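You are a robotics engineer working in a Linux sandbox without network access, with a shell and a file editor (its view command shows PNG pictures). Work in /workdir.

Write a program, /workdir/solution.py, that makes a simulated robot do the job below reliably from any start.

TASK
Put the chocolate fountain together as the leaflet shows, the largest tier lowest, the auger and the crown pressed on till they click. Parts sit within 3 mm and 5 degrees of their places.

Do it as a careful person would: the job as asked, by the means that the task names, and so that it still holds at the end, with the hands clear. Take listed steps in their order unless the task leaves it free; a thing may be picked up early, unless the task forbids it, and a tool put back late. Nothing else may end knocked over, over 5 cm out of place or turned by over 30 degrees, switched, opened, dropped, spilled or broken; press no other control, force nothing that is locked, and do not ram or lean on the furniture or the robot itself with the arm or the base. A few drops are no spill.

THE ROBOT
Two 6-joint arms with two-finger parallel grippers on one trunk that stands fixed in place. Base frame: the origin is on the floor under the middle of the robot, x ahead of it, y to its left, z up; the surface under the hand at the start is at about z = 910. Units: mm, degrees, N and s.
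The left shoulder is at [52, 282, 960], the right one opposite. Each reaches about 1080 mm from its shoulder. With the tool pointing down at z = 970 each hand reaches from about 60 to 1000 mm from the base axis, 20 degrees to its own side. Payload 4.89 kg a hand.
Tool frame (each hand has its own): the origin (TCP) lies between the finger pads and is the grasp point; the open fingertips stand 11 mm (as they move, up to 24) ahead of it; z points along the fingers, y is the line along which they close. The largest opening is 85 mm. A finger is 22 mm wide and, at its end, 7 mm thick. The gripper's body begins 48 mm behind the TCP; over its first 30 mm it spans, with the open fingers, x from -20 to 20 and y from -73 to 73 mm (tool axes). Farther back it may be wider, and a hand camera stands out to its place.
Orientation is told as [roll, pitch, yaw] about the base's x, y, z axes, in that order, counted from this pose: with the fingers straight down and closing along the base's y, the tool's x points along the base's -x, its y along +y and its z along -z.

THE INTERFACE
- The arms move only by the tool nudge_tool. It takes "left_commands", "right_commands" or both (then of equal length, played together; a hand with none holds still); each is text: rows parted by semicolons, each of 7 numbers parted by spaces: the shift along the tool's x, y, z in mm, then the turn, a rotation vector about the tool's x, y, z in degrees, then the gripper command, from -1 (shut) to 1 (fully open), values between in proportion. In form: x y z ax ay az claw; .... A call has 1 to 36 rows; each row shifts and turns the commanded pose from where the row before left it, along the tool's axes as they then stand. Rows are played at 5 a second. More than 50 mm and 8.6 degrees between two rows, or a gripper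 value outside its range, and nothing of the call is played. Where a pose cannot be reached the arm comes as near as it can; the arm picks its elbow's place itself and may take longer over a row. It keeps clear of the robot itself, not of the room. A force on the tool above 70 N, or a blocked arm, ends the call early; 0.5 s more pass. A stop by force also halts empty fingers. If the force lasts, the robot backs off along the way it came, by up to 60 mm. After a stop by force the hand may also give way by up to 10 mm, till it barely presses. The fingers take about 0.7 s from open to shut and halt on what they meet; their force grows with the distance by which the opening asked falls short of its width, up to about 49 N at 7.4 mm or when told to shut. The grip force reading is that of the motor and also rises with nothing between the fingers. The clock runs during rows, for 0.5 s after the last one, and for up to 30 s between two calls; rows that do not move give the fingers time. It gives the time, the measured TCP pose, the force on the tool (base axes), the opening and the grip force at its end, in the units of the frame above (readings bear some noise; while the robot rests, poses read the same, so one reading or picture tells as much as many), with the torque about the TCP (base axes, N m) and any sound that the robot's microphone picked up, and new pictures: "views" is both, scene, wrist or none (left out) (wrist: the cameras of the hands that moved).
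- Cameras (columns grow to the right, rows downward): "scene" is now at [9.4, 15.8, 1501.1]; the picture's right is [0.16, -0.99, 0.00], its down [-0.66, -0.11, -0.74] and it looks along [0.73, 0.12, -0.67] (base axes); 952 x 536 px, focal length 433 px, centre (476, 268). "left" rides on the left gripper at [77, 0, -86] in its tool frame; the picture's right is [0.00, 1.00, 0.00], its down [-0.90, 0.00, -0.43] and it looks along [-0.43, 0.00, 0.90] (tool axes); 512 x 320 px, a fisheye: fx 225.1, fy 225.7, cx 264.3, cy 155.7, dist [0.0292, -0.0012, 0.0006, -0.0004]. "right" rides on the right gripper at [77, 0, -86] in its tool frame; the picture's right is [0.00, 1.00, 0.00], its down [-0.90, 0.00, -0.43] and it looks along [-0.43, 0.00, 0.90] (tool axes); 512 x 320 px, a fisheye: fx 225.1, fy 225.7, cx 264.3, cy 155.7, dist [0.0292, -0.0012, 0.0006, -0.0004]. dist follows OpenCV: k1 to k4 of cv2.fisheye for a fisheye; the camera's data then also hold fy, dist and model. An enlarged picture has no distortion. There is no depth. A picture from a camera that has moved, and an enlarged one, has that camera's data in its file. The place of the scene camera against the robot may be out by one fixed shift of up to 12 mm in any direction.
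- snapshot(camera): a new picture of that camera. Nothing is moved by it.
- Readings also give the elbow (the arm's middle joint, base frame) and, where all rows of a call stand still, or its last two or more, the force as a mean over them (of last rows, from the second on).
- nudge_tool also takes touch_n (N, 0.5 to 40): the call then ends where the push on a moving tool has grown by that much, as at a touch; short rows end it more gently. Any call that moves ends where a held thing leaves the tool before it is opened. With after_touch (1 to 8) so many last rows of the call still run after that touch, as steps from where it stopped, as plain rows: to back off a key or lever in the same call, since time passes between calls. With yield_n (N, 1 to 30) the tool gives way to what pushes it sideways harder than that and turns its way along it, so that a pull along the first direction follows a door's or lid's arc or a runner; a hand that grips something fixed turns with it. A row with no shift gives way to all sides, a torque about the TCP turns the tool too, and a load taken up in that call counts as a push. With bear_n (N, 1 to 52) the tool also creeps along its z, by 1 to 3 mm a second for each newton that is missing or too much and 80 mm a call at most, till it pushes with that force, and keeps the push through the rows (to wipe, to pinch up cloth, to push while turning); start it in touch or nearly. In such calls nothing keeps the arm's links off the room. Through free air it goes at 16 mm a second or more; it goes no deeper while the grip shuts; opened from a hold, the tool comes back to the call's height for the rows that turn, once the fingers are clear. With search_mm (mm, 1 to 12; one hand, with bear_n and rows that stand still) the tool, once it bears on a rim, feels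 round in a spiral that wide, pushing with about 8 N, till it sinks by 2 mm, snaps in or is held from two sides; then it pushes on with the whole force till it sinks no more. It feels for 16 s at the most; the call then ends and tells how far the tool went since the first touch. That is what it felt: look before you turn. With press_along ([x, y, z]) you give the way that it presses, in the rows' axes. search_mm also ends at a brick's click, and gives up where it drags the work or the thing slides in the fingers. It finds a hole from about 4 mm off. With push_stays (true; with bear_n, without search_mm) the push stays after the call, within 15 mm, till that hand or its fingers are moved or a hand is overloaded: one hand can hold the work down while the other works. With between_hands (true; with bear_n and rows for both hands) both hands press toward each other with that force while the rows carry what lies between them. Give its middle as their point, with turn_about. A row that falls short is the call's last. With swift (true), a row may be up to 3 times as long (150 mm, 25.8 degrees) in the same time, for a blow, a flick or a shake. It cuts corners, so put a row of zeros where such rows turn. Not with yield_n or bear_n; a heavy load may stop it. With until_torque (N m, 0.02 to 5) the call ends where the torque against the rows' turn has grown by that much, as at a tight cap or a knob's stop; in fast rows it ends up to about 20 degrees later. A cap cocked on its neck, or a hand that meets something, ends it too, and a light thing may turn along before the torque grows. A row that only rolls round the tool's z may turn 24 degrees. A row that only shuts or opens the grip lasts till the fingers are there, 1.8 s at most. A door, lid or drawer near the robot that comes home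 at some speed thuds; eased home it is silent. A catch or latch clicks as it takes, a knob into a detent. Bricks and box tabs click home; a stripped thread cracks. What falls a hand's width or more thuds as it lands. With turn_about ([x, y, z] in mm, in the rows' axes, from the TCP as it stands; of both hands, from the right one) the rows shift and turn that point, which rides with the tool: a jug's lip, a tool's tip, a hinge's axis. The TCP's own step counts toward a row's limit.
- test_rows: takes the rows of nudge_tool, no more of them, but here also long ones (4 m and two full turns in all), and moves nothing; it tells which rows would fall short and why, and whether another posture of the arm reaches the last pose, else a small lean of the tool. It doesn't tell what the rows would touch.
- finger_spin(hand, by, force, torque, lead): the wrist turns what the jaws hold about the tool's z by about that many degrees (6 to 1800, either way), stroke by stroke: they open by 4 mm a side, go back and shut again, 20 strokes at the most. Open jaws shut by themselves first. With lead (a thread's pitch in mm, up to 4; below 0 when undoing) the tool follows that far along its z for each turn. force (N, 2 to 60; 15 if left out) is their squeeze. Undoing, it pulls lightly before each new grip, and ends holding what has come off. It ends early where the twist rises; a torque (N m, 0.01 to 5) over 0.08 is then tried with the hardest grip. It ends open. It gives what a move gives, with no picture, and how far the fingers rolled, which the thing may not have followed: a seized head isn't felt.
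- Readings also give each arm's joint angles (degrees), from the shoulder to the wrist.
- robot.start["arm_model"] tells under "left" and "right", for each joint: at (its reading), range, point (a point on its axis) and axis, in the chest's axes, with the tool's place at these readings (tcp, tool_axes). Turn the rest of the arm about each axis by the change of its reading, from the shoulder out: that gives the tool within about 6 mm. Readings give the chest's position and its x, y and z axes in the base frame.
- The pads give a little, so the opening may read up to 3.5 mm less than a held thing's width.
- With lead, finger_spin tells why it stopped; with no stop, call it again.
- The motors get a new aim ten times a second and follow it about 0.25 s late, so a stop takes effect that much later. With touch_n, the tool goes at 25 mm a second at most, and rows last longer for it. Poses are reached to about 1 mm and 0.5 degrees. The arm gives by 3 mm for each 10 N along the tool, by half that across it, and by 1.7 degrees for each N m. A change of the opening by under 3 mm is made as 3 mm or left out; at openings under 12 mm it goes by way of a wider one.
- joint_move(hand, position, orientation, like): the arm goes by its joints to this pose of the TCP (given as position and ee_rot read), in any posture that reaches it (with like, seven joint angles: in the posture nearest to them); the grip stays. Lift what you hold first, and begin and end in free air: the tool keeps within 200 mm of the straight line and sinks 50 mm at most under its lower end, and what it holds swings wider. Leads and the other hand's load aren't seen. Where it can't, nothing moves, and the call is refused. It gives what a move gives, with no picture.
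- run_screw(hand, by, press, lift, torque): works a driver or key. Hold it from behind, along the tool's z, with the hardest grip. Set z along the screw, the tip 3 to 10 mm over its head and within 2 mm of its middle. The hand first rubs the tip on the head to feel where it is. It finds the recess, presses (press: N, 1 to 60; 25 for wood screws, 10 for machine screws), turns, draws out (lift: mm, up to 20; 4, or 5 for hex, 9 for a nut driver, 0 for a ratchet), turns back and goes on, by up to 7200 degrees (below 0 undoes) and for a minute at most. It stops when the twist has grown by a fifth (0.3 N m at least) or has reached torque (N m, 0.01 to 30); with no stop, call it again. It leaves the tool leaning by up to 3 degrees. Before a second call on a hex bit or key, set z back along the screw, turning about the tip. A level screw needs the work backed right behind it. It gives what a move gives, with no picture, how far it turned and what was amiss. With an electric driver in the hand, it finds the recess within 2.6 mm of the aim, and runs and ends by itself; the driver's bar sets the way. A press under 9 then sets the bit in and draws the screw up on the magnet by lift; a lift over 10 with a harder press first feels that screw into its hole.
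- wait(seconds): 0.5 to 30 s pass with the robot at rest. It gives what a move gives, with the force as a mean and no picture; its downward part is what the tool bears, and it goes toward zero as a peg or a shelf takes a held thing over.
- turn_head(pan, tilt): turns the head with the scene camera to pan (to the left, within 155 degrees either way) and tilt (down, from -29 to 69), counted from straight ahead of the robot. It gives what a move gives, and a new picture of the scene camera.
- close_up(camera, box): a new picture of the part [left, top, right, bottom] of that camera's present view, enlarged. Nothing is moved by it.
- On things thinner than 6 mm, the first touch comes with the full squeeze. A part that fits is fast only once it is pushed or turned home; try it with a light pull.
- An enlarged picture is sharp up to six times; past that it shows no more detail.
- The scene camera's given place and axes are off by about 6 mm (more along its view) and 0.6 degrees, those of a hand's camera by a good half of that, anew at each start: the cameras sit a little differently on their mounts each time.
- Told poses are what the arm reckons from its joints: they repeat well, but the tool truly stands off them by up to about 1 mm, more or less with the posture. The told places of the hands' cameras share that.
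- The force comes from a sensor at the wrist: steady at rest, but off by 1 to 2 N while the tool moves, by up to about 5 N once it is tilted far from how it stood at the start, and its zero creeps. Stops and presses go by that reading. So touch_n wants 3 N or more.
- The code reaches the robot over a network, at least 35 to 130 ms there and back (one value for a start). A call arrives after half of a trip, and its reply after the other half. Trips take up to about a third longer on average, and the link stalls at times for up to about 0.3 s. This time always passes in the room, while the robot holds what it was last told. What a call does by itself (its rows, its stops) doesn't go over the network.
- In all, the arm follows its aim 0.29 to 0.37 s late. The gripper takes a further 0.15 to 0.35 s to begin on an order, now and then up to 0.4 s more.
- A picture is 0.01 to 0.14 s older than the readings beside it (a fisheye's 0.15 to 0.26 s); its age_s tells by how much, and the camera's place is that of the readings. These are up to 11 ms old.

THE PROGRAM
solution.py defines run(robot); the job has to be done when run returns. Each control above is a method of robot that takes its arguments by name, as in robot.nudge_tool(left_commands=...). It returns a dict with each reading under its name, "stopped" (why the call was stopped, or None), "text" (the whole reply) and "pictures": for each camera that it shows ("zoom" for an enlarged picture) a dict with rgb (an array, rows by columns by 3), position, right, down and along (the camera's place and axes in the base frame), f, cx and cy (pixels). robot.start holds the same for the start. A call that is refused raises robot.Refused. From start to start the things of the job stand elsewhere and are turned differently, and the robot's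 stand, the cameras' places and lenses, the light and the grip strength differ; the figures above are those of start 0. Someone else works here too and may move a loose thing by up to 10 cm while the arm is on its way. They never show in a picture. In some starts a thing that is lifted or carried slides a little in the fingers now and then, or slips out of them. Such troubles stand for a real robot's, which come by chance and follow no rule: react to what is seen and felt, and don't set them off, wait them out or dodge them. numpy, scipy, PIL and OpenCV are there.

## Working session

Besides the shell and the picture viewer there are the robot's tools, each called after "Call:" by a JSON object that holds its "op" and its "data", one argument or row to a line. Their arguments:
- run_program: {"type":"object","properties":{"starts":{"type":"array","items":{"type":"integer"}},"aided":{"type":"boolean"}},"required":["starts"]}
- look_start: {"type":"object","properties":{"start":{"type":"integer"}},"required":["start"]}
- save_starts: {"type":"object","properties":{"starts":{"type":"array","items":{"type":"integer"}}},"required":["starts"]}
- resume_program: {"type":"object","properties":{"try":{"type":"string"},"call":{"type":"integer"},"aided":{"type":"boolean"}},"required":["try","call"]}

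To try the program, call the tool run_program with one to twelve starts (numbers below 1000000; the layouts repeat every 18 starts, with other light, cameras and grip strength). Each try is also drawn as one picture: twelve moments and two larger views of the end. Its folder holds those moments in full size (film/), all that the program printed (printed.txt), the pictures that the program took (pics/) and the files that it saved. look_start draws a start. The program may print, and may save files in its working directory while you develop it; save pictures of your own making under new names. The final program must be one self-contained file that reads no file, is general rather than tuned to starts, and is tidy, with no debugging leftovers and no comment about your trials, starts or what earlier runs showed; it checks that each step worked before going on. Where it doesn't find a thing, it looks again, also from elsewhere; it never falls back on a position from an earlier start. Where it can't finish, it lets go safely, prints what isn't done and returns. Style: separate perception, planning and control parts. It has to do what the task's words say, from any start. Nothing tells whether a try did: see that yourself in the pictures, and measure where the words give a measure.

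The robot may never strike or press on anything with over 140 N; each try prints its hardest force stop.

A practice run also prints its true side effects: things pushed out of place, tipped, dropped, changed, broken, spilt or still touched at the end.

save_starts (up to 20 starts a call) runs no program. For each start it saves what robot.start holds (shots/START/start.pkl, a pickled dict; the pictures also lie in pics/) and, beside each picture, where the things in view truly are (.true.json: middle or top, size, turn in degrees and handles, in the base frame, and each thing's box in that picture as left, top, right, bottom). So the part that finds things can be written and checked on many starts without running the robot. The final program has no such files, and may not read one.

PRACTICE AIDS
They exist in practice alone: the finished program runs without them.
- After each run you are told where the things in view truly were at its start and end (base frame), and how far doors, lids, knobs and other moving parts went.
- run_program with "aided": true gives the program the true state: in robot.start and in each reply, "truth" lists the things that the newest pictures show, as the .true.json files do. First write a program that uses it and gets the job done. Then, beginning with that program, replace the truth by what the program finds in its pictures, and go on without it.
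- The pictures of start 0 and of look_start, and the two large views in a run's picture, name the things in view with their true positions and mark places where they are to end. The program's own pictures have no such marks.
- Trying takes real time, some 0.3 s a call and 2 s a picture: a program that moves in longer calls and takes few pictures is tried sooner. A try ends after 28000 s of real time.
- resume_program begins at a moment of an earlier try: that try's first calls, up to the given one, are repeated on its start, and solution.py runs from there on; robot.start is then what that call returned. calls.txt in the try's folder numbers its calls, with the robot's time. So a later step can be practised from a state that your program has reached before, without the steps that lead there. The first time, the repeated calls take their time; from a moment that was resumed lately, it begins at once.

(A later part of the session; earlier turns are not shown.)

```bash
cd /workdir && wc -l src/*.py dev/*.py && cat src/00_head.py src/10_shapes.py
```

```text
    92 src/00_head.py
   281 src/10_shapes.py
   146 src/20_camera.py
   161 src/30_fit.py
   209 src/35_find.py
   410 src/40_plan.py
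   154 src/50_control.py
   429 src/60_job.py
    31 dev/dbg.py
    45 dev/explib.py
    45 dev/load.py
    17 dev/shownote.py
    14 dev/t1.py
    22 dev/t10.py
    14 dev/t11.py
    11 dev/t12.py
    12 dev/t13.py
    16 dev/t14.py
    13 dev/t15.py
    10 dev/t16.py
     8 dev/t2.py
    34 dev/t3.py
    20 dev/t4.py
    16 dev/t5.py
    38 dev/t6.py
    11 dev/t7.py
     7 dev/t8.py
    19 dev/t9.py
    32 dev/tail_a.py
    47 dev/tail_data.py
    35 dev/tail_survey.py
    10 dev/tail_x.py
  2409 total
"""Assemble the chocolate fountain in the leaflet's order.

Perception finds the parts by fitting their known outlines to camera pictures,
planning chooses grips that the arms can reach and that keep clear of the other
parts, control moves the arms, and the job at the end ties the three together.
Units are mm, degrees and N, in the robot's base frame.
"""
import functools
import itertools
from dataclasses import dataclass, replace

import cv2
import numpy as np
from scipy.optimize import least_squares
from scipy.sparse.csgraph import dijkstra
from scipy.spatial.distance import cdist
from scipy.spatial.transform import Rotation

COUNTER_Z = 910.0
BOARD_Z = COUNTER_Z + 9.0
BOARD_HALF = np.array([105.0, 290.0])
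UP = np.array([0.0, 0.0, 1.0])


# =============================================================================
# Geometry
# =============================================================================

def unit(v):
    v = np.asarray(v, float)
    return v / np.maximum(np.linalg.norm(v, axis=-1, keepdims=True), 1e-9)


def turn(rotvec):
    """Rotation matrix for a rotation vector in degrees."""
    return Rotation.from_rotvec(np.array(rotvec, float), degrees=True).as_matrix()


def rotvec_of(matrix):
    return Rotation.from_matrix(matrix).as_rotvec(degrees=True)


def angle_between(a, b):
    return float(np.degrees(np.arccos(np.clip(unit(a) @ unit(b), -1, 1))))


def swing(a, b):
    """The smallest rotation that takes direction a to direction b."""
    axis = np.cross(a, b)
    if np.linalg.norm(axis) < 1e-9:
        axis = np.cross(a, [0.6, 0.8, 0.01])
    return turn(unit(axis) * angle_between(a, b))


@dataclass(frozen=True, eq=False)
class Pose:
    """A rigid frame. A part's frame has its origin in its foot and z up its axis."""
    R: np.ndarray
    p: np.ndarray

    @staticmethod
    def along(foot, axis=UP):
        return Pose(swing(UP, axis), np.array(foot, float))

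    @property
    def axis(self):
        return self.R[:, 2]

    @property
    def tilt(self):
        return angle_between(self.axis, UP)

    def __call__(self, points):
        return np.asarray(points, float) @ self.R.T + self.p

    def __matmul__(self, other):
        return Pose(self.R @ other.R, self(other.p))

    def inverse(self):
        return Pose(self.R.T, -self.R.T @ self.p)

    def at(self, height):
        return self.p + height * self.axis

    def moved(self, shift):
        return Pose(self.R, self.p + shift)

    def turned(self, rotation, pivot):
        return Pose(rotation @ self.R, pivot + rotation @ (self.p - pivot))


IDENTITY = Pose(np.eye(3), np.zeros(3))


# =============================================================================
# The parts, as solids turned about their axes
# =============================================================================

class Shape:
    """A closed profile of (radius, height, shows as an edge), run anticlockwise.

    `rests` are the tilts other than upright at which the part can lie.
    """

    spins = False

    def __init__(self, name, profile, white=False, rests=()):
        self.name, self.white, self.rests = name, white, rests
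        profile = np.array(profile, float)
        self.corners, self.crisp = profile[:, :2], profile[:, 2] > 0
        self.sides = np.roll(self.corners, -1, 0) - self.corners
        self.normals = unit(self.sides[:, ::-1] * [1, -1])
        self.radius, self.height = self.corners.max(0)
        self.lying_tilt = next((tilt for tilt in rests if tilt > 70), None)

    @property
    def bulk_radius(self):
        return np.hypot(self.radius, self.height / 2)

    def skin(self):
        """Points spread over the part's surface, in its own frame."""
        spacing = max(5.0, self.radius / 8)
        rings = [corner + side * share for corner, side in zip(self.corners, self.sides)
                 for share in np.arange(0, 1, spacing / np.linalg.norm(side))]
        return np.vstack([r * circle(np.arange(0, 2 * np.pi, spacing / max(r, 1)))[0] + h * UP for r, h in rings])

    def middle(self, pose):
        return pose.at(self.height / 2)

    def slid(self, pose, distance):
        """The pose moved along its axis in the way that changes the part's look least."""
        return pose.moved(distance * pose.axis)

    def lookalikes(self, pose):
        """The pose, and others that a distant picture may have been taken for."""
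        waist = self.corners[self.corners[:, 0] > 0.98 * self.radius, 1].mean()
        flipped = pose.turned(turn(180 * pose.R[:, 0]), pose.at(waist))
        return [pose, flipped] if pose.tilt > 15 else [pose]

    def hull(self, pose):
        """Points round the part's foot and top."""
        angles = np.radians(np.arange(0, 360, 30))
        return pose([[self.radius * np.cos(a), self.radius * np.sin(a), h] for a in angles for h in (0, self.height)])

    def depth_below_middle(self, axis):
        """How far the part reaches down from its middle with its axis so."""
        across = np.hypot(axis[0], axis[1])
        return float(np.max(self.corners[:, 0] * across - (self.corners[:, 1] - self.height / 2) * axis[2]))

    def distance(self, points):
        """Distance of points in the part's frame from its surface, below zero inside."""
        flat = np.column_stack([np.hypot(points[:, 0], points[:, 1]), points[:, 2]])[:, None] - self.corners
        share = np.clip((flat * self.sides).sum(-1) / (self.sides ** 2).sum(-1), 0, 1)
        nearest = np.linalg.norm(flat - share[..., None] * self.sides, axis=-1).min(1)
        rise = np.where(self.sides[:, 1] == 0, 1e-9, self.sides[:, 1])
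        level = flat[..., 1] / rise
        crossings = ((level >= 0) & (level < 1) & (level * self.sides[:, 0] > flat[..., 0])).sum(1)
        return np.where(crossings % 2, -nearest, nearest)

    def may_hide(self, pose, point, radius, eye):
        """Whether the part at a pose comes near the line of sight to a ball."""
        sight, offset = point - eye, self.middle(pose) - eye
        miss = offset - np.clip(offset @ sight / (sight @ sight), 0, 1) * sight
        return np.linalg.norm(miss) < self.bulk_radius + radius

    def hides(self, points, eye):
        """Which points the part hides from the eye, all in the part's frame."""
        ray = unit(eye - points)[:, None]
        start = points[:, None]
        (r0, h0), (dr, dh) = self.corners.T, self.sides.T
        dh = np.where(dh == 0, 1e-3, dh)
        cone, slope = dr * (start[..., 2] - h0) + dh * r0, dr * ray[..., 2]
        a = dh ** 2 * (ray[..., :2] ** 2).sum(-1) - slope ** 2
        b = dh ** 2 * (ray[..., :2] * start[..., :2]).sum(-1) - cone * slope
        c = dh ** 2 * (start[..., :2] ** 2).sum(-1) - cone ** 2
        square = b ** 2 - a * c
        hidden = np.zeros(square.shape, bool)
        for sign in (-1, 1):
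            t = (-b + sign * np.sqrt(np.abs(square))) / np.where(a == 0, 1e-12, a)
            share = (start[..., 2] + t * ray[..., 2] - h0) / dh
            hidden |= (square > 0) & (t > 0.3) & (share >= 0) & (share <= 1)
        return hidden.any(1)

    def edges(self, eye, spacing):
        """Points on the creases and outlines that face the eye, their tangents and outward normals."""
        found = []
        for k, (r, h) in enumerate(self.corners):
            count = int(np.clip(2 * np.pi * r / spacing, 12, 160 / spacing))
            out, along = circle((np.arange(count) + 0.37 * k) * 2 * np.pi / count)
            points = r * out + h * UP
            normals = [n[0] * out + n[1] * UP for n in self.normals[[k - 1, k]]]
            before, after = (((eye - points) * n).sum(1) > 0 for n in normals)
            keep = (r > 0) & ((before | after) if self.crisp[k] else (before != after))
            found.append((points[keep], along[keep], unit(sum(normals))[keep]))
        for (r, h), (dr, dh), (nr, nh) in zip(self.corners, self.sides, self.normals):
            count = int(np.hypot(dr, dh) / spacing)
            reach = nr * np.hypot(eye[0], eye[1])
            level = nr * r - nh * (eye[2] - h)
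            if count and r + dr + r > 0 and abs(level) < abs(reach):
                for sign in (-1, 1):
                    out, _ = circle(np.full(count, np.arctan2(eye[1], eye[0]) + sign * np.arccos(level / reach)))
                    share = (np.arange(count)[:, None] + 0.5) / count
                    found.append(((r + share * dr) * out + (h + share * dh) * UP,
                                  unit(dr * out + dh * UP), nr * out + nh * UP))
        return [np.vstack(column) for column in zip(*found)]

    def outline(self, pose, eye, spacing=1.5):
        """The edge points that the eye sees of the part at a pose, and their tangents."""
        eye = pose.inverse()(eye)
        points, tangents, normals = self.edges(eye, spacing)
        seen = ~self.hides(points + 0.15 * normals, eye)
        return pose(points[seen]), tangents[seen] @ pose.R.T


class Auger(Shape):
    """A shaft with a screw flight, so that its turn about its own axis shows too."""

    spins = True
    flight_radius, pitch, flight_from, flight_to, flight_thickness = 11.2, 20.0, 16.0, 156.0, 1.3

    def __init__(self, name, profile):
        super().__init__(name, profile, white=True, rests=(90,))
        self.radius = self.flight_radius
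        bulk = rod(name, self.radius, self.height)
        self.skin, self.distance = bulk.skin, bulk.distance

    def slid(self, pose, distance):
        return pose @ Pose(turn([0, 0, 360 * distance / self.pitch]), distance * UP)

    def lookalikes(self, pose):
        flipped = pose.turned(turn(180 * pose.R[:, 0]), self.middle(pose))
        ends = [pose] + ([self.slid(flipped, d).moved(-d * flipped.axis) for d in (0, 5, 10, 15)] if pose.tilt > 15 else [])
        return [self.slid(end, distance) for end in ends for distance in (0, -5, 5, -10, 10)]

    def edges(self, eye, spacing):
        heights = np.arange(self.flight_from, self.flight_to, spacing * 0.4)
        out, along = circle(2 * np.pi * (heights - self.flight_from) / self.pitch)
        tangents = unit(along * self.flight_radius + UP * self.pitch / (2 * np.pi))
        middle = self.flight_radius * out + heights[:, None] * UP
        sight = unit(eye - middle)
        outward = np.sign((sight * out).sum(1, keepdims=True))
        rise = -outward * np.sign((sight * np.cross(out, tangents)).sum(1, keepdims=True))
        flight = middle + rise * UP * self.flight_thickness / 2, tangents, unit(out + rise * UP)
        return [np.vstack(pair) for pair in zip(super().edges(eye, spacing), flight)]

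    def hides(self, points, eye):
        path = points[:, None] + np.linspace(1.5, 40, 28)[:, None] * unit(eye - points)[:, None]
        turns = (path[..., 2] - self.flight_from) / self.pitch
        inside = (np.hypot(path[..., 0], path[..., 1]) < self.flight_radius) & (turns > 0)
        inside &= path[..., 2] < self.flight_to
        layer = np.floor(turns - np.unwrap(np.arctan2(path[..., 1], path[..., 0]), axis=1) / (2 * np.pi))
        crosses = (np.diff(layer, axis=1) != 0) & inside[:, 1:] & inside[:, :-1]
        return crosses.any(1) | super().hides(points, eye)


def circle(angles):
    """Outward and along-the-circle directions at these angles."""
    cos, sin, zero = np.cos(angles), np.sin(angles), np.zeros(len(angles))
    return np.column_stack([cos, sin, zero]), np.column_stack([-sin, cos, zero])


def rod(name, radius, height):
    return Shape(name, [(0, 0, 0), (radius, 0, 1), (radius, height, 1), (0, height, 0)])


def tier_shape(name, bore, radius):
    collar = bore + 3.5
    return Shape(name, [(radius, 0, 1), (radius - 2.8, 7.8, 0), ((radius + collar) / 2, 13.7, 0), (collar, 18, 1),
                        (collar - 0.2, 29.3, 0), (collar - 0.5, 30, 1), (bore, 30, 1), (bore, 16.3, 1), (bore + 2, 15, 0),
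                        ((radius + collar) / 2 - 1, 12, 0), (radius - 4, 6, 0), (radius - 2, 0, 1)],
                 rests=(10, 20))


BASE = Shape('base', [(0, 0, 0), (69.8, 0, 0), (71, 6, 0), (72, 9, 0), (64.3, 65.2, 0), (60, 70, 0), (56, 70, 1),
                      (54.3, 73.8, 0), (53, 77, 1), (48.8, 77, 1), (45.9, 74, 1), (45.9, 70, 1), (4, 70, 0),
                      (4, 98.6, 0), (2.6, 100, 1), (0, 100, 0)])
BOWL = Shape('bowl', [(4.6, 0, 1), (44, 0, 1), (45, 4, 0), (80.2, 32.2, 1), (80.2, 44, 1), (77.5, 44.2, 1), (77.6, 33, 1),
                      (40, 4, 1), (12.1, 4, 0), (12.1, 16.5, 1), (10.6, 18, 1), (4.6, 18, 1)], rests=(7, 15))
AUGER = Auger('auger', [(4.2, 0, 1), (8.1, 0, 1), (8.1, 13.6, 1), (4, 13.6, 0), (4, 172.6, 0), (2.6, 174, 1), (0, 174, 0),
                        (0, 12, 0), (4.2, 12, 0)])
TOWER = Shape('tower', [(12.5, 0, 1), (21.9, 0, 1), (21.9, 71.3, 1), (19.6, 72, 0), (19.6, 106.8, 1), (17.4, 107, 0),
                        (17.4, 141.6, 1), (15.2, 142, 0), (15.2, 179.2, 0), (14.6, 180, 1), (12.4, 180, 1)],
              rests=(90,))
LARGE_TIER = tier_shape('large tier', 20.0, 60.0)
MEDIUM_TIER = tier_shape('medium tier', 17.8, 49.0)
SMALL_TIER = tier_shape('small tier', 15.6, 38.0)
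GUIDE = Shape('guide', [(4.4, 0, 1), (11, 0, 1), (12.1, 1.2, 1), (12.1, 7, 0), (15, 7, 1), (15, 16.8, 1),
                        (14, 18, 0), (4.4, 18, 1)], white=True, rests=(25, 58, 90, 160, 180))
CROWN = Shape('crown', [(15.7, 0, 1), (18.6, 0, 1), (18.6, 26.2, 1), (27, 37, 1), (24.6, 38, 1), (15.6, 26.3, 1),
                        (10.4, 26.3, 1), (10.5, 23, 0), (15.7, 23, 0)], rests=(17, 62, 77, 90, 180))


# =============================================================================
# The robot's own shape
# =============================================================================

FINGERS_DOWN = np.diag([-1.0, 1.0, -1.0])
MAX_OPENING = 85.0
PAD_HALF_WIDTH = 11.0
CAMERA_ON_TOOL = np.array([77.0, 0.0, -86.0])
SIDE_SIGN = {'left': 1.0, 'right': -1.0}


def fingertip_reach(opening):
    """How far the fingertips stand ahead of the TCP."""
    return np.sqrt(57.15 ** 2 - (opening / 2 - 4.9) ** 2) - 33.0


class Hand:
    """The gripper at one opening, as boxes in the tool's frame."""

    def __init__(self, opening):
        tip, gap = fingertip_reach(opening), opening / 2
        finger = [(-11, gap, tip - 22, 11, gap + 8, tip), (-11, gap, tip - 38, 11, gap + 14, tip - 22),
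                  (-16, gap, tip - 54, 16, gap + 33, tip - 36), (-18, gap / 2, -85, 18, gap / 2 + 55, tip - 54)]
        mirrored = [(x0, -y1, z0, x1, -y0, z1) for x0, y0, z0, x1, y1, z1 in finger]
        body = [(-20, -40, -85, 20, 40, -44), (-38, -38, -242, 38, 38, -85),
                (-52, -16, -113, -20, 16, -75), (20, -14, -112, 97, 14, -76)]
        self.low, self.high = np.split(np.array(finger + mirrored + body, float), 2, axis=1)
        self.corners = np.vstack([np.where(pick, self.high, self.low) for pick in itertools.product((0, 1), repeat=3)])

    def distance(self, points):
        outside = np.maximum(np.maximum(self.low - points[:, None], points[:, None] - self.high), 0)
        return np.sqrt((outside ** 2).sum(-1).min(1))

    def may_hide(self, *_):
        return True

    def hides(self, points, eye):
        others = ~np.all((self.low < eye) & (eye < self.high), axis=1)
        ray = (eye - points)[:, None] + 1e-9
        cuts = (self.low[others] - points[:, None]) / ray, (self.high[others] - points[:, None]) / ray
        enter, leave = np.minimum(*cuts).max(-1), np.maximum(*cuts).min(-1)
        return ((enter < leave) & (leave > 0) & (enter < 1)).any(1)


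class Posture:
    """How an arm stands, elbow up, with its tool at a pose. The left arm mirrors the right."""

    shoulder = np.array([60.0, -420.0, 960.0])
    upper_arm, forearm, wrist_offset, wrist_link, tool_length = 425.0, 392.0, 134.0, 100.0, 242.0

    def __init__(self, side, pose):
        mirror = np.array([1.0, -SIDE_SIGN[side], 1.0])
        across, along = pose.R[:, 0] * mirror, pose.axis * mirror
        centre = pose.p * mirror - self.tool_length * along - self.shoulder
        heading = np.arctan2(centre[1], centre[0]) - np.arcsin(self.wrist_offset / max(np.hypot(*centre[:2]), 135))
        outward = np.array([np.cos(heading), np.sin(heading), 0.0])
        aside = np.array([-outward[1], outward[0], 0.0])
        link = np.cross(along, aside)
        self.wrist_bend = float(np.degrees(np.arcsin(min(np.linalg.norm(link), 1.0))))
        link = unit(link)
        self.roll = float(np.degrees(np.arctan2(np.cross(across, link) @ along, -link @ across))) * mirror[1]
        wrist = centre - self.wrist_offset * aside - self.wrist_link * link
        self.stretch = float(np.linalg.norm(wrist))
        spread = (self.upper_arm ** 2 + self.stretch ** 2 - self.forearm ** 2) / (2 * self.upper_arm * self.stretch)
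        rise = np.arctan2(wrist[2], wrist @ outward) + np.arccos(np.clip(spread, -1, 1))
        elbow = self.upper_arm * (np.cos(rise) * outward + np.sin(rise) * UP)
        offset = self.wrist_offset * aside
        joints = [offset, elbow + offset, elbow, wrist, wrist + offset, centre]
        self.joints = (np.array(joints) + self.shoulder) * mirror

    @property
    def possible(self):
        return 260 < self.stretch < 806 and abs(self.roll) < 168 and self.wrist_bend > 25

    def distance(self, points):
        """How near the arm's links come to the points."""
        start, span = self.joints[:-1], np.diff(self.joints, axis=0)
        offset = points[:, None] - start
        share = np.clip((offset * span).sum(-1) / (span ** 2).sum(-1), 0, 1)
        return np.sqrt(((offset - share[..., None] * span) ** 2).sum(-1).min()) - 62.0
```

```bash
cd /workdir && cat src/20_camera.py src/30_fit.py
```

```text
# =============================================================================
# Perception: pictures and calibration
# =============================================================================

class View:
    """A picture with its camera. `mount` corrects the told place of the camera."""

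    def __init__(self, camera, picture, mount=IDENTITY):
        self.camera = camera
        self.rgb = np.asarray(picture['rgb'])
        axes = np.column_stack([picture[k] for k in ('right', 'down', 'along')])
        self.told = Pose(Rotation.from_matrix(axes).as_matrix(), np.array(picture['position'], float))
        self.pose = self.told @ mount
        self.f = np.array([picture['f'], picture.get('fy', picture['f'])], float)
        self.centre = np.array([picture['cx'], picture['cy']], float) - 0.5
        self.dist = picture.get('dist')
        self.size = np.array(self.rgb.shape[1::-1])
        self.cache = {}

    def project(self, points):
        """Pixels of points; those behind the camera land far outside the picture."""
        local = (np.asarray(points, float) - self.pose.p) @ self.pose.R
        if self.dist is None:
            plane = local[..., :2] / np.maximum(local[..., 2:], 1e-3)
        else:
            radius = np.maximum(np.linalg.norm(local[..., :2], axis=-1, keepdims=True), 1e-9)
            theta = np.arctan2(radius, local[..., 2:])
            bent = theta * (1 + sum(k * theta ** (2 * i + 2) for i, k in enumerate(self.dist)))
            plane = local[..., :2] * bent / radius
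        return plane * self.f + self.centre

    def shows(self, pixels, margin=0.0):
        return np.all((pixels >= margin) & (pixels <= self.size - 1 - margin), axis=-1)

    def scale_at(self, point):
        """Pixels for each mm at a point."""
        return self.f[0] / max((point - self.pose.p) @ self.pose.axis, 1.0)

    def plane_texture(self, grid):
        """The fine texture at a grid of points, and where that lies in the picture."""
        pixels = self.project(grid).astype(np.float32)
        grey = cv2.cvtColor(self.rgb, cv2.COLOR_RGB2GRAY).astype(np.float32)
        scale = self.scale_at(grid[grid.shape[0] // 2, grid.shape[1] // 2])
        grey = cv2.GaussianBlur(grey, (0, 0), max(0.5 * scale, 0.4))
        flat = cv2.remap(grey, pixels[..., 0], pixels[..., 1], cv2.INTER_LINEAR)
        texture = cv2.GaussianBlur(flat, (0, 0), 0.8) - cv2.GaussianBlur(flat, (0, 0), 4.0)
        return texture, self.shows(pixels, 8)


def counter_grid(height):
    """Points 1 mm apart on the counter's plane in front of the robot."""
    x, y = np.meshgrid(np.arange(330.0, 1000.0), np.arange(-620.0, 620.0), indexing='ij')
    return np.dstack([x, y, np.full_like(x, height)])


def match_textures(first, second, reach, half=16):
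    """Grid places of patches of one counter texture, and of the same patches in another."""
    (texture_a, valid_a), (texture_b, valid_b) = first, second
    wide = half + reach
    matches = []
    for i in range(wide, texture_a.shape[0] - wide, 24):
        for j in range(wide, texture_a.shape[1] - wide, 24):
            near = np.s_[i - half:i + half + 1, j - half:j + half + 1]
            if not (valid_a[near].all() and valid_b[near].all()) or np.median(np.abs(texture_a[near])) < 2:
                continue
            window = texture_b[i - wide:i + wide + 1, j - wide:j + wide + 1]
            likeness = cv2.matchTemplate(window, texture_a[near], cv2.TM_CCOEFF_NORMED)
            a, b = np.unravel_index(likeness.argmax(), likeness.shape)
            if likeness[a, b] < 0.6 or not (0 < a < 2 * reach and 0 < b < 2 * reach):
                continue
            lines = likeness[a - 1:a + 2, b], likeness[a, b - 1:b + 2]
            bends = [2 * s[1] - s[0] - s[2] for s in lines]
            if min(bends) > 0.04:
                fine = [(s[2] - s[0]) / (2 * bend) for s, bend in zip(lines, bends)]
                matches.append([i, j, i + a - reach + fine[0], j + b - reach + fine[1]])
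    return np.array(matches).reshape(-1, 2, 2)


def calibrate(views):
    """Mount corrections under which all views agree on the counter's speckle.

    Returns them by camera, with the number of agreeing patches for each camera.
    """
    cameras = sorted({view.camera for view in views})
    spread = {name: [12.0] * 3 + [0.8] * 3 if name == 'scene' else [3.0] * 3 + [0.4] * 3 for name in cameras}
    prior = np.concatenate([spread[name] for name in cameras] + [[0.5]])

    def mounts(x):
        return {name: Pose(turn(x[6 * k + 3:6 * k + 6]), x[6 * k:6 * k + 3]) for k, name in enumerate(cameras)}

    def gaps(x, pairs):
        mount, height = mounts(x), COUNTER_Z + x[-1]
        result = []
        for pair in pairs:
            hits = []
            for view, rays in pair:
                pose = view.told @ mount[view.camera]
                rays = rays @ pose.R.T
                hits.append(pose.p[:2] + rays[:, :2] * (height - pose.p[2]) / rays[:, 2:])
            result.append(hits[0] - hits[1])
        return result

    def cost(x, pairs, weights):
        return np.concatenate([(g * w[:, None]).ravel() for g, w in zip(gaps(x, pairs), weights)] + [x / prior])

    x = np.zeros(len(prior))
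    agreeing = dict.fromkeys(cameras, 0)
    for reach, tolerances in ((40, (20, 8, 3, 1.5)), (4, (1.0, 0.6))):
        grid = counter_grid(COUNTER_Z + x[-1])
        for view in views:
            view.pose = view.told @ mounts(x)[view.camera]
        textures = [view.plane_texture(grid) for view in views]
        pairs = []
        for a, b in itertools.combinations(range(len(views)), 2):
            matches = match_textures(textures[a], textures[b], reach)
            if len(matches) >= 6:
                points = grid[0, 0] + np.dstack([matches, np.zeros((len(matches), 2))])
                pairs.append([(views[k], (points[:, n] - views[k].pose.p) @ views[k].pose.R)
                              for n, k in enumerate((a, b))])
        if not pairs:
            break
        for tolerance in tolerances:
            weights = [8 / np.sqrt(len(g) + 20) / (1 + (g ** 2).sum(1) / tolerance ** 2) for g in gaps(x, pairs)]
            x = least_squares(cost, x, args=(pairs, weights), x_scale=prior, max_nfev=5).x
        agreeing = dict.fromkeys(cameras, 0)
        for pair, gap in zip(pairs, gaps(x, pairs)):
            for name in {view.camera for view, _ in pair}:
                agreeing[name] += int((np.linalg.norm(gap, axis=1) < 1.2).sum())
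    for view in views:
        view.pose = view.told @ mounts(x)[view.camera]
    return mounts(x), agreeing


def join_tiles(tiles):
    """One picture from enlarged pictures that share their camera's place and axes."""
    f = tiles[0]['f']
    lows = np.array([[-t['cx'], -t['cy']] for t in tiles]) * [[f / t['f']] for t in tiles]
    origin = lows.min(0)
    size = tuple(int(v) for v in lows.max(0) - origin + tiles[0]['rgb'].shape[1::-1])
    whole = np.zeros((size[1], size[0], 3), np.uint8)
    for tile, low in zip(tiles, lows):
        placing = np.column_stack([np.eye(2) * f / tile['f'], low - origin])
        cv2.warpAffine(np.asarray(tile['rgb']), placing, size, whole, cv2.INTER_CUBIC, cv2.BORDER_TRANSPARENT)
    return dict(tiles[0], rgb=whole, cx=-origin[0], cy=-origin[1])


# =============================================================================
# Perception: fitting a part's outline to the edges in pictures
# =============================================================================

@dataclass(frozen=True)
class Doubt:
    """How far off a guessed pose may be."""
    sideways: float
    height: float
    tilt: float

    def spread(self, shape):
        return np.array([self.sideways, self.sideways, self.height, self.tilt, self.tilt, 12.0 if shape.spins else 1e-3])


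@dataclass(frozen=True)
class Fit:
    """A fitted pose. `match` is the share of the outline that lies on clear edges."""
    pose: Pose
    match: float
    by_view: tuple = ()


def shades(view):
    """The picture, smoothed and with its dark tones spread."""
    if 'shades' not in view.cache:
        view.cache['shades'] = cv2.GaussianBlur(np.sqrt(view.rgb.astype(np.float32) + 8), (0, 0), 0.6)
    return view.cache['shades']


def edges_across(view, pixels, tangents, reach, scale):
    """For each pixel, the offsets (in pixels) and clearness (0 to 1) of the best edges across its tangent."""
    window = int(max(6, 2.0 * scale))
    offsets = np.arange(-int(reach) - window, int(reach) + window + 1, dtype=np.float32)
    normals = tangents[:, ::-1] * [-1, 1]
    lines = (pixels[:, None] + offsets[:, None] * normals[:, None]).astype(np.float32)
    colour = 0
    for along in np.linspace(-1, 1, 5) * max(2.5, 0.8 * scale):
        at = lines + (along * tangents[:, None]).astype(np.float32)
        colour = colour + cv2.remap(shades(view), at, None, cv2.INTER_LINEAR, borderMode=cv2.BORDER_REPLICATE) / 5
    slope = np.linalg.norm(colour[:, 2:] - colour[:, :-2], axis=-1)
    usual = cv2.blur(slope, (2 * window + 1, 1)) + 0.12
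    left, mid, right = (slope[:, window - 1 + k:slope.shape[1] - window + k + 1][:, :-1] for k in (-1, 0, 1))
    usual = usual[:, window - 1:window - 1 + mid.shape[1]]
    clear = np.where((mid > left) & (mid >= right), np.clip((mid / usual - 1.1) / 1.4, 0, 1), 0)
    place = offsets[window:window + mid.shape[1]] + (right - left) / (2 * np.maximum(2 * mid - left - right, 1e-6))
    best = np.argsort(-clear - 1e-3 * mid * (clear > 0), axis=1)[:, :4]
    return np.take_along_axis(place, best, 1), np.take_along_axis(clear, best, 1)


def even_weights(pixels, spacing):
    """Weights under which each stretch of an outline's picture counts once, however it is foreshortened."""
    x, y = (pixels / spacing).astype(np.float32).T
    return 1 / (np.maximum(1 - ((x - x[:, None]) ** 2 + (y - y[:, None]) ** 2) / 2, 0).sum(1) / 2)


def measure(shape, pose, view, reach, covers):
    """How the outline's points move with the pose, and where edges lie across them (in mm)."""
    eye, middle = view.pose.p, shape.middle(pose)
    if not view.shows(view.project(middle), -shape.bulk_radius * view.scale_at(middle)):
        return None
    spacing = max(1.2, shape.radius / 25, shape.height / 70)
    points, tangents = shape.outline(pose, eye, spacing)
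    keep = view.shows(view.project(points), 3)
    for cover, place in covers:
        if cover.may_hide(place, middle, shape.bulk_radius, eye):
            keep &= ~cover.hides(place.inverse()(points), place.inverse()(eye))
    if keep.sum() < 25:
        return None
    points, tangents = points[keep], tangents[keep]
    pixels = view.project(points)
    ahead = unit(view.project(points + 0.05 * tangents) - pixels)
    across = unit(np.cross(points - eye, tangents))
    gain = ((view.project(points + 0.05 * across) - pixels) * ahead[:, ::-1] * [-1, 1]).sum(1) / 0.05
    scale = view.scale_at(middle)
    offsets, clear = edges_across(view, pixels, ahead, max(reach * scale, 4), scale)
    motion = np.hstack([across, np.radians(np.cross(points - middle, across) @ pose.R)])
    blur = np.full(len(points), max(0.22, 0.7 / scale, shape.radius / 250))
    return motion, offsets / gain[:, None], clear, blur, even_weights(pixels, spacing * scale)


def agreement(shifts, offsets, clear, blur):
    """How well each shifted outline point meets each of its edges."""
    return clear * np.exp(-0.5 * ((shifts[..., None] - offsets) / blur[:, None]) ** 2)


def best_change(motion, offsets, clear, blur, weights, spread, home, tries):
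    """The small change of pose that brings most of the outline onto edges, held loosely to `home`."""
    changes = np.random.default_rng(0).normal(size=(tries, 6)) * spread * 0.8
    changes[0] = 0
    widths = (1.0, 0.7, 0.5, 0.35, 0, 0, 0) if tries > 1 else (0.35, 0, 0, 0)
    stiffness = 6.0 / spread ** 2
    clear = clear * (weights / weights.mean())[:, None]

    def merit(width):
        on_edges = agreement(changes @ motion.T, offsets, clear, np.maximum(blur, width)).max(-1).sum(1)
        return on_edges - 0.5 * (stiffness * (changes - home) ** 2).sum(1) * 0.3

    changes = changes[np.argsort(-merit(1.0))[:16]]
    for width in widths:
        soft = np.maximum(blur, width)
        weight = agreement(changes @ motion.T, offsets, clear, soft)
        nearest = weight.argmax(-1)[..., None]
        target = np.take_along_axis(np.broadcast_to(offsets, weight.shape), nearest, -1)[..., 0]
        weight = np.take_along_axis(weight, nearest, -1)[..., 0] / soft ** 2
        normal = np.einsum('ni,sn,nj->sij', motion, weight, motion, optimize=True) + np.diag(stiffness)
        changes = np.linalg.solve(normal, ((weight * target) @ motion + stiffness * home)[..., None])[..., 0]
    return changes[merit(0).argmax()]


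def fit_part(shape, guess, views, doubt, covers=()):
    """Fit a part's pose near a guess. `covers` are (solid, pose) that may hide some of it."""
    spread = doubt.spread(shape)
    reach = float(np.clip(2 * max(doubt.sideways, doubt.height / 2, np.radians(doubt.tilt) * shape.height / 2), 2, 10))
    pose, total = guess, np.zeros(6)
    for narrowing, tries in ((1.0, 300), (0.4, 60), (0.2, 1), (0.2, 0)):
        measured = [measure(shape, pose, view, max(reach * narrowing, 2.0), covers) for view in views]
        if not any(measured):
            return Fit(guess, 0.0)
        if not tries:
            break
        columns = [np.concatenate(column) for column in zip(*filter(None, measured))]
        change = best_change(*columns, spread, -total, tries)
        total += change
        middle = shape.middle(pose)
        pose = pose.turned(turn(pose.R @ change[3:]), middle).moved(change[:3])
    sums = np.array([(agreement(np.zeros(len(m[0])), *m[1:4]).max(-1) @ m[4], m[4].sum()) if m else (0, 0)
                     for m in measured])
    return Fit(pose, float(sums[:, 0].sum() / (sums[:, 1].sum() + 20)), tuple(sums[:, 0] / (sums[:, 1] + 20)))


def best_of(fits):
    return max(fits, key=lambda fit: fit.match, default=Fit(IDENTITY, 0.0))


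def spun(shape, pose):
    """The pose turned every way about its own axis, for a part on which that shows."""
    return [pose @ Pose(turn([0, 0, spin]), np.zeros(3)) for spin in (range(0, 360, 30) if shape.spins else [0])]


def fit_resting(shape, guesses, views, covers):
    """Fit a part that lies on the counter or the board; what nearly stands upright is set upright."""
    fit = best_of(fit_part(shape, guess, views, Doubt(3.0, 1.5, 5.0), covers) for guess in guesses)
    fit = best_of([fit, fit_part(shape, fit.pose, views, Doubt(1.5, 1.5, 3.0), covers)])
    if fit.pose.tilt < 1.5:
        upright = fit.pose.turned(swing(fit.pose.axis, UP), shape.middle(fit.pose))
        fit = fit_part(shape, upright, views, Doubt(1.0, 1.0, 0.3), covers)
    return fit


def agree_on(shape, guess, views, covers):
    """Fit an upright part of known height, and shift each view's camera so that it shows the part just there."""
    joint = fit_part(shape, guess, views, Doubt(2.5, 1.0, 0.01), covers).pose
    joint = joint.moved((guess.p - joint.p) * UP)
    for view in views:
        own = fit_part(shape, joint, [view], Doubt(1.8, 1.5, 0.01), covers)
        if own.match > 0.25:
            view.pose = view.pose.moved(joint.p - own.pose.p)
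    return fit_part(shape, joint, views, Doubt(0.3, 0.3, 0.01), covers)
```

```bash
cd /workdir && cat src/50_control.py
```

```text
# =============================================================================
# Control
# =============================================================================

class Mishap(Exception):
    """Something went wrong that a fresh look and another try may mend."""


class Slip(Mishap):
    """The held part has left the fingers."""


class Link:
    """Passes calls to the robot, keeps the newest readings and counts the clicks that it hears."""

    def __init__(self, robot):
        self.robot = robot
        self.reading = robot.start
        self.clicks = 0

    def call(self, name, **arguments):
        try:
            reply = getattr(self.robot, name)(**arguments)
        except self.robot.Refused as refusal:
            raise Mishap(f'the robot refused {name}: {refusal}') from refusal
        self.clicks += any(sound in str(reply.get('heard')) for sound in ('snap', 'click'))
        if 'left_position' in reply and 'right_position' in reply:
            self.reading = reply
        return reply


class Arm:
    """One arm with its gripper. Moves are reckoned from the measured pose."""

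    give = np.array([0.2, 0.2, 0.42])  # mm for each N, in the tool's axes

    def __init__(self, link, side):
        self.link, self.side = link, side
        self.claw = 1.0
        self.load = None

    def read(self, name):
        return self.link.reading[f'{self.side}_{name}']

    @property
    def pose(self):
        turned = Rotation.from_euler('xyz', self.read('ee_rot'), degrees=True).as_matrix()
        return Pose(turned @ FINGERS_DOWN, np.array(self.read('position'), float))

    @property
    def width(self):
        return float(self.read('width'))

    @property
    def force(self):
        return np.array(self.read('force'), float)

    @property
    def load_pose(self):
        return self.pose @ self.load.in_hand

    def play(self, steps, **options):
        """Play steps (shift and turn in the tool's axes); returns the last reply."""
        for first in range(0, len(steps), 36):
            rows = ';'.join(' '.join(f'{v:.3f}' for v in (*step, self.claw)) for step in steps[first:first + 36])
            reply = self.link.call('nudge_tool', views='none', **{f'{self.side}_commands': rows}, **options)
            if self.load and (self.width < 6 or 'left the tool' in str(reply['stopped'])):
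                raise Slip(f'the {self.load.part.name} slipped from the fingers')
            if reply['stopped']:
                break
        return reply

    def follow(self, poses, rest=2, **options):
        steps, here = [], self.pose
        for pose in poses:
            step = here.inverse() @ pose
            steps.append([*step.p, *rotvec_of(step.R)])
            here = pose
        return self.play(steps + [[0.0] * 6] * rest, **options)

    def move(self, target, step=40.0, rest=2, **options):
        return self.follow(between(self.side, self.pose, target, step), rest, **options)

    def shift(self, offset, step=20.0, rest=2, **options):
        return self.move(self.pose.moved(offset), step, rest, **options)

    def travel(self, corners):
        legs = zip([self.pose] + corners, corners)
        return self.follow([pose for a, b in legs for pose in between(self.side, a, b, 40.0)], rest=3)

    def feel_way(self, offset, step, force=6.0):
        """Shift gently; tells whether the whole way was free."""
        return not self.shift(offset, step, rest=1, touch_n=force)['stopped']

    def press_down(self, force, **options):
        """Press straight down with a force, and ease off again."""
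        before = self.force
        self.play([[0.0] * 6] * 12, bear_n=force, press_along=(self.pose.R.T @ -UP).tolist(), **options)
        axes = self.pose.R
        say('pressed', self.pose.p, self.force, self.link.reading.get('heard'), self.link.reading['stopped'])
        self.shift(axes @ (self.give * (axes.T @ (self.force - before))), 4.0)
        say('eased', self.pose.p, self.force)

    def set_opening(self, width):
        self.claw = float(np.clip(2 * width / MAX_OPENING - 1, -1, 1))
        return self.play([[0.0] * 6] * 2)


class Eyes:
    """Takes enlarged pictures and gives them their calibrated cameras."""

    def __init__(self, link, arms):
        self.link, self.arms = link, arms
        self.whole = {name: View(name, picture) for name, picture in link.reading['pictures'].items()}
        self.on_tool = {side: arm.pose.inverse() @ self.whole[side].told for side, arm in arms.items()}
        self.mounts = dict.fromkeys(self.whole, IDENTITY)

    def turn_head(self, pan, tilt):
        self.whole['scene'] = View('scene', self.link.call('turn_head', pan=pan, tilt=tilt)['pictures']['scene'])

    def pixels_now(self, camera, points):
        view = self.whole[camera]
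        told = view.told if camera == 'scene' else self.arms[camera].pose @ self.on_tool[camera]
        view.pose = told @ self.mounts[camera]
        return view.project(points)

    def picture(self, camera, low, high):
        box = [int(round(v)) for v in (*low, *high)]
        return self.link.call('close_up', camera=camera, box=box)['pictures']['zoom']

    def close_up(self, camera, points, margin=15.0):
        """A view that holds the points with a margin in mm, or None if they are out of sight."""
        size = self.whole[camera].size
        around = np.reshape(points, (-1, 1, 3)) + margin * np.vstack([np.eye(3), -np.eye(3)])
        pixels = np.clip(self.pixels_now(camera, around.reshape(-1, 3)), 0, size)
        low, high = pixels.min(0), pixels.max(0)
        if min(high - low) < 8:
            return None
        half = np.maximum((high - low) / 2, size[1] / 12)
        middle = np.clip((low + high) / 2, half, size - half)
        return View(camera, self.picture(camera, middle - half, middle + half), self.mounts[camera])

    def panorama(self, points, zoom=3.5):
        """One large view of the scene camera that holds the points, joined from enlarged tiles."""
        size = self.whole['scene'].size
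        pixels = np.clip(self.pixels_now('scene', points), 0, size)
        low, high, tile = pixels.min(0), pixels.max(0), np.round(size / zoom)
        counts = np.ceil((high - low) / (tile - 3)).astype(int)
        starts = [np.linspace(low[k], max(high[k] - tile[k], low[k]), counts[k]).round() for k in (0, 1)]
        corners = [np.minimum(corner, size - tile) for corner in itertools.product(*starts)]
        tiles = [self.picture('scene', corner, corner + tile) for corner in corners]
        return View('scene', join_tiles(tiles), self.mounts['scene'])
```

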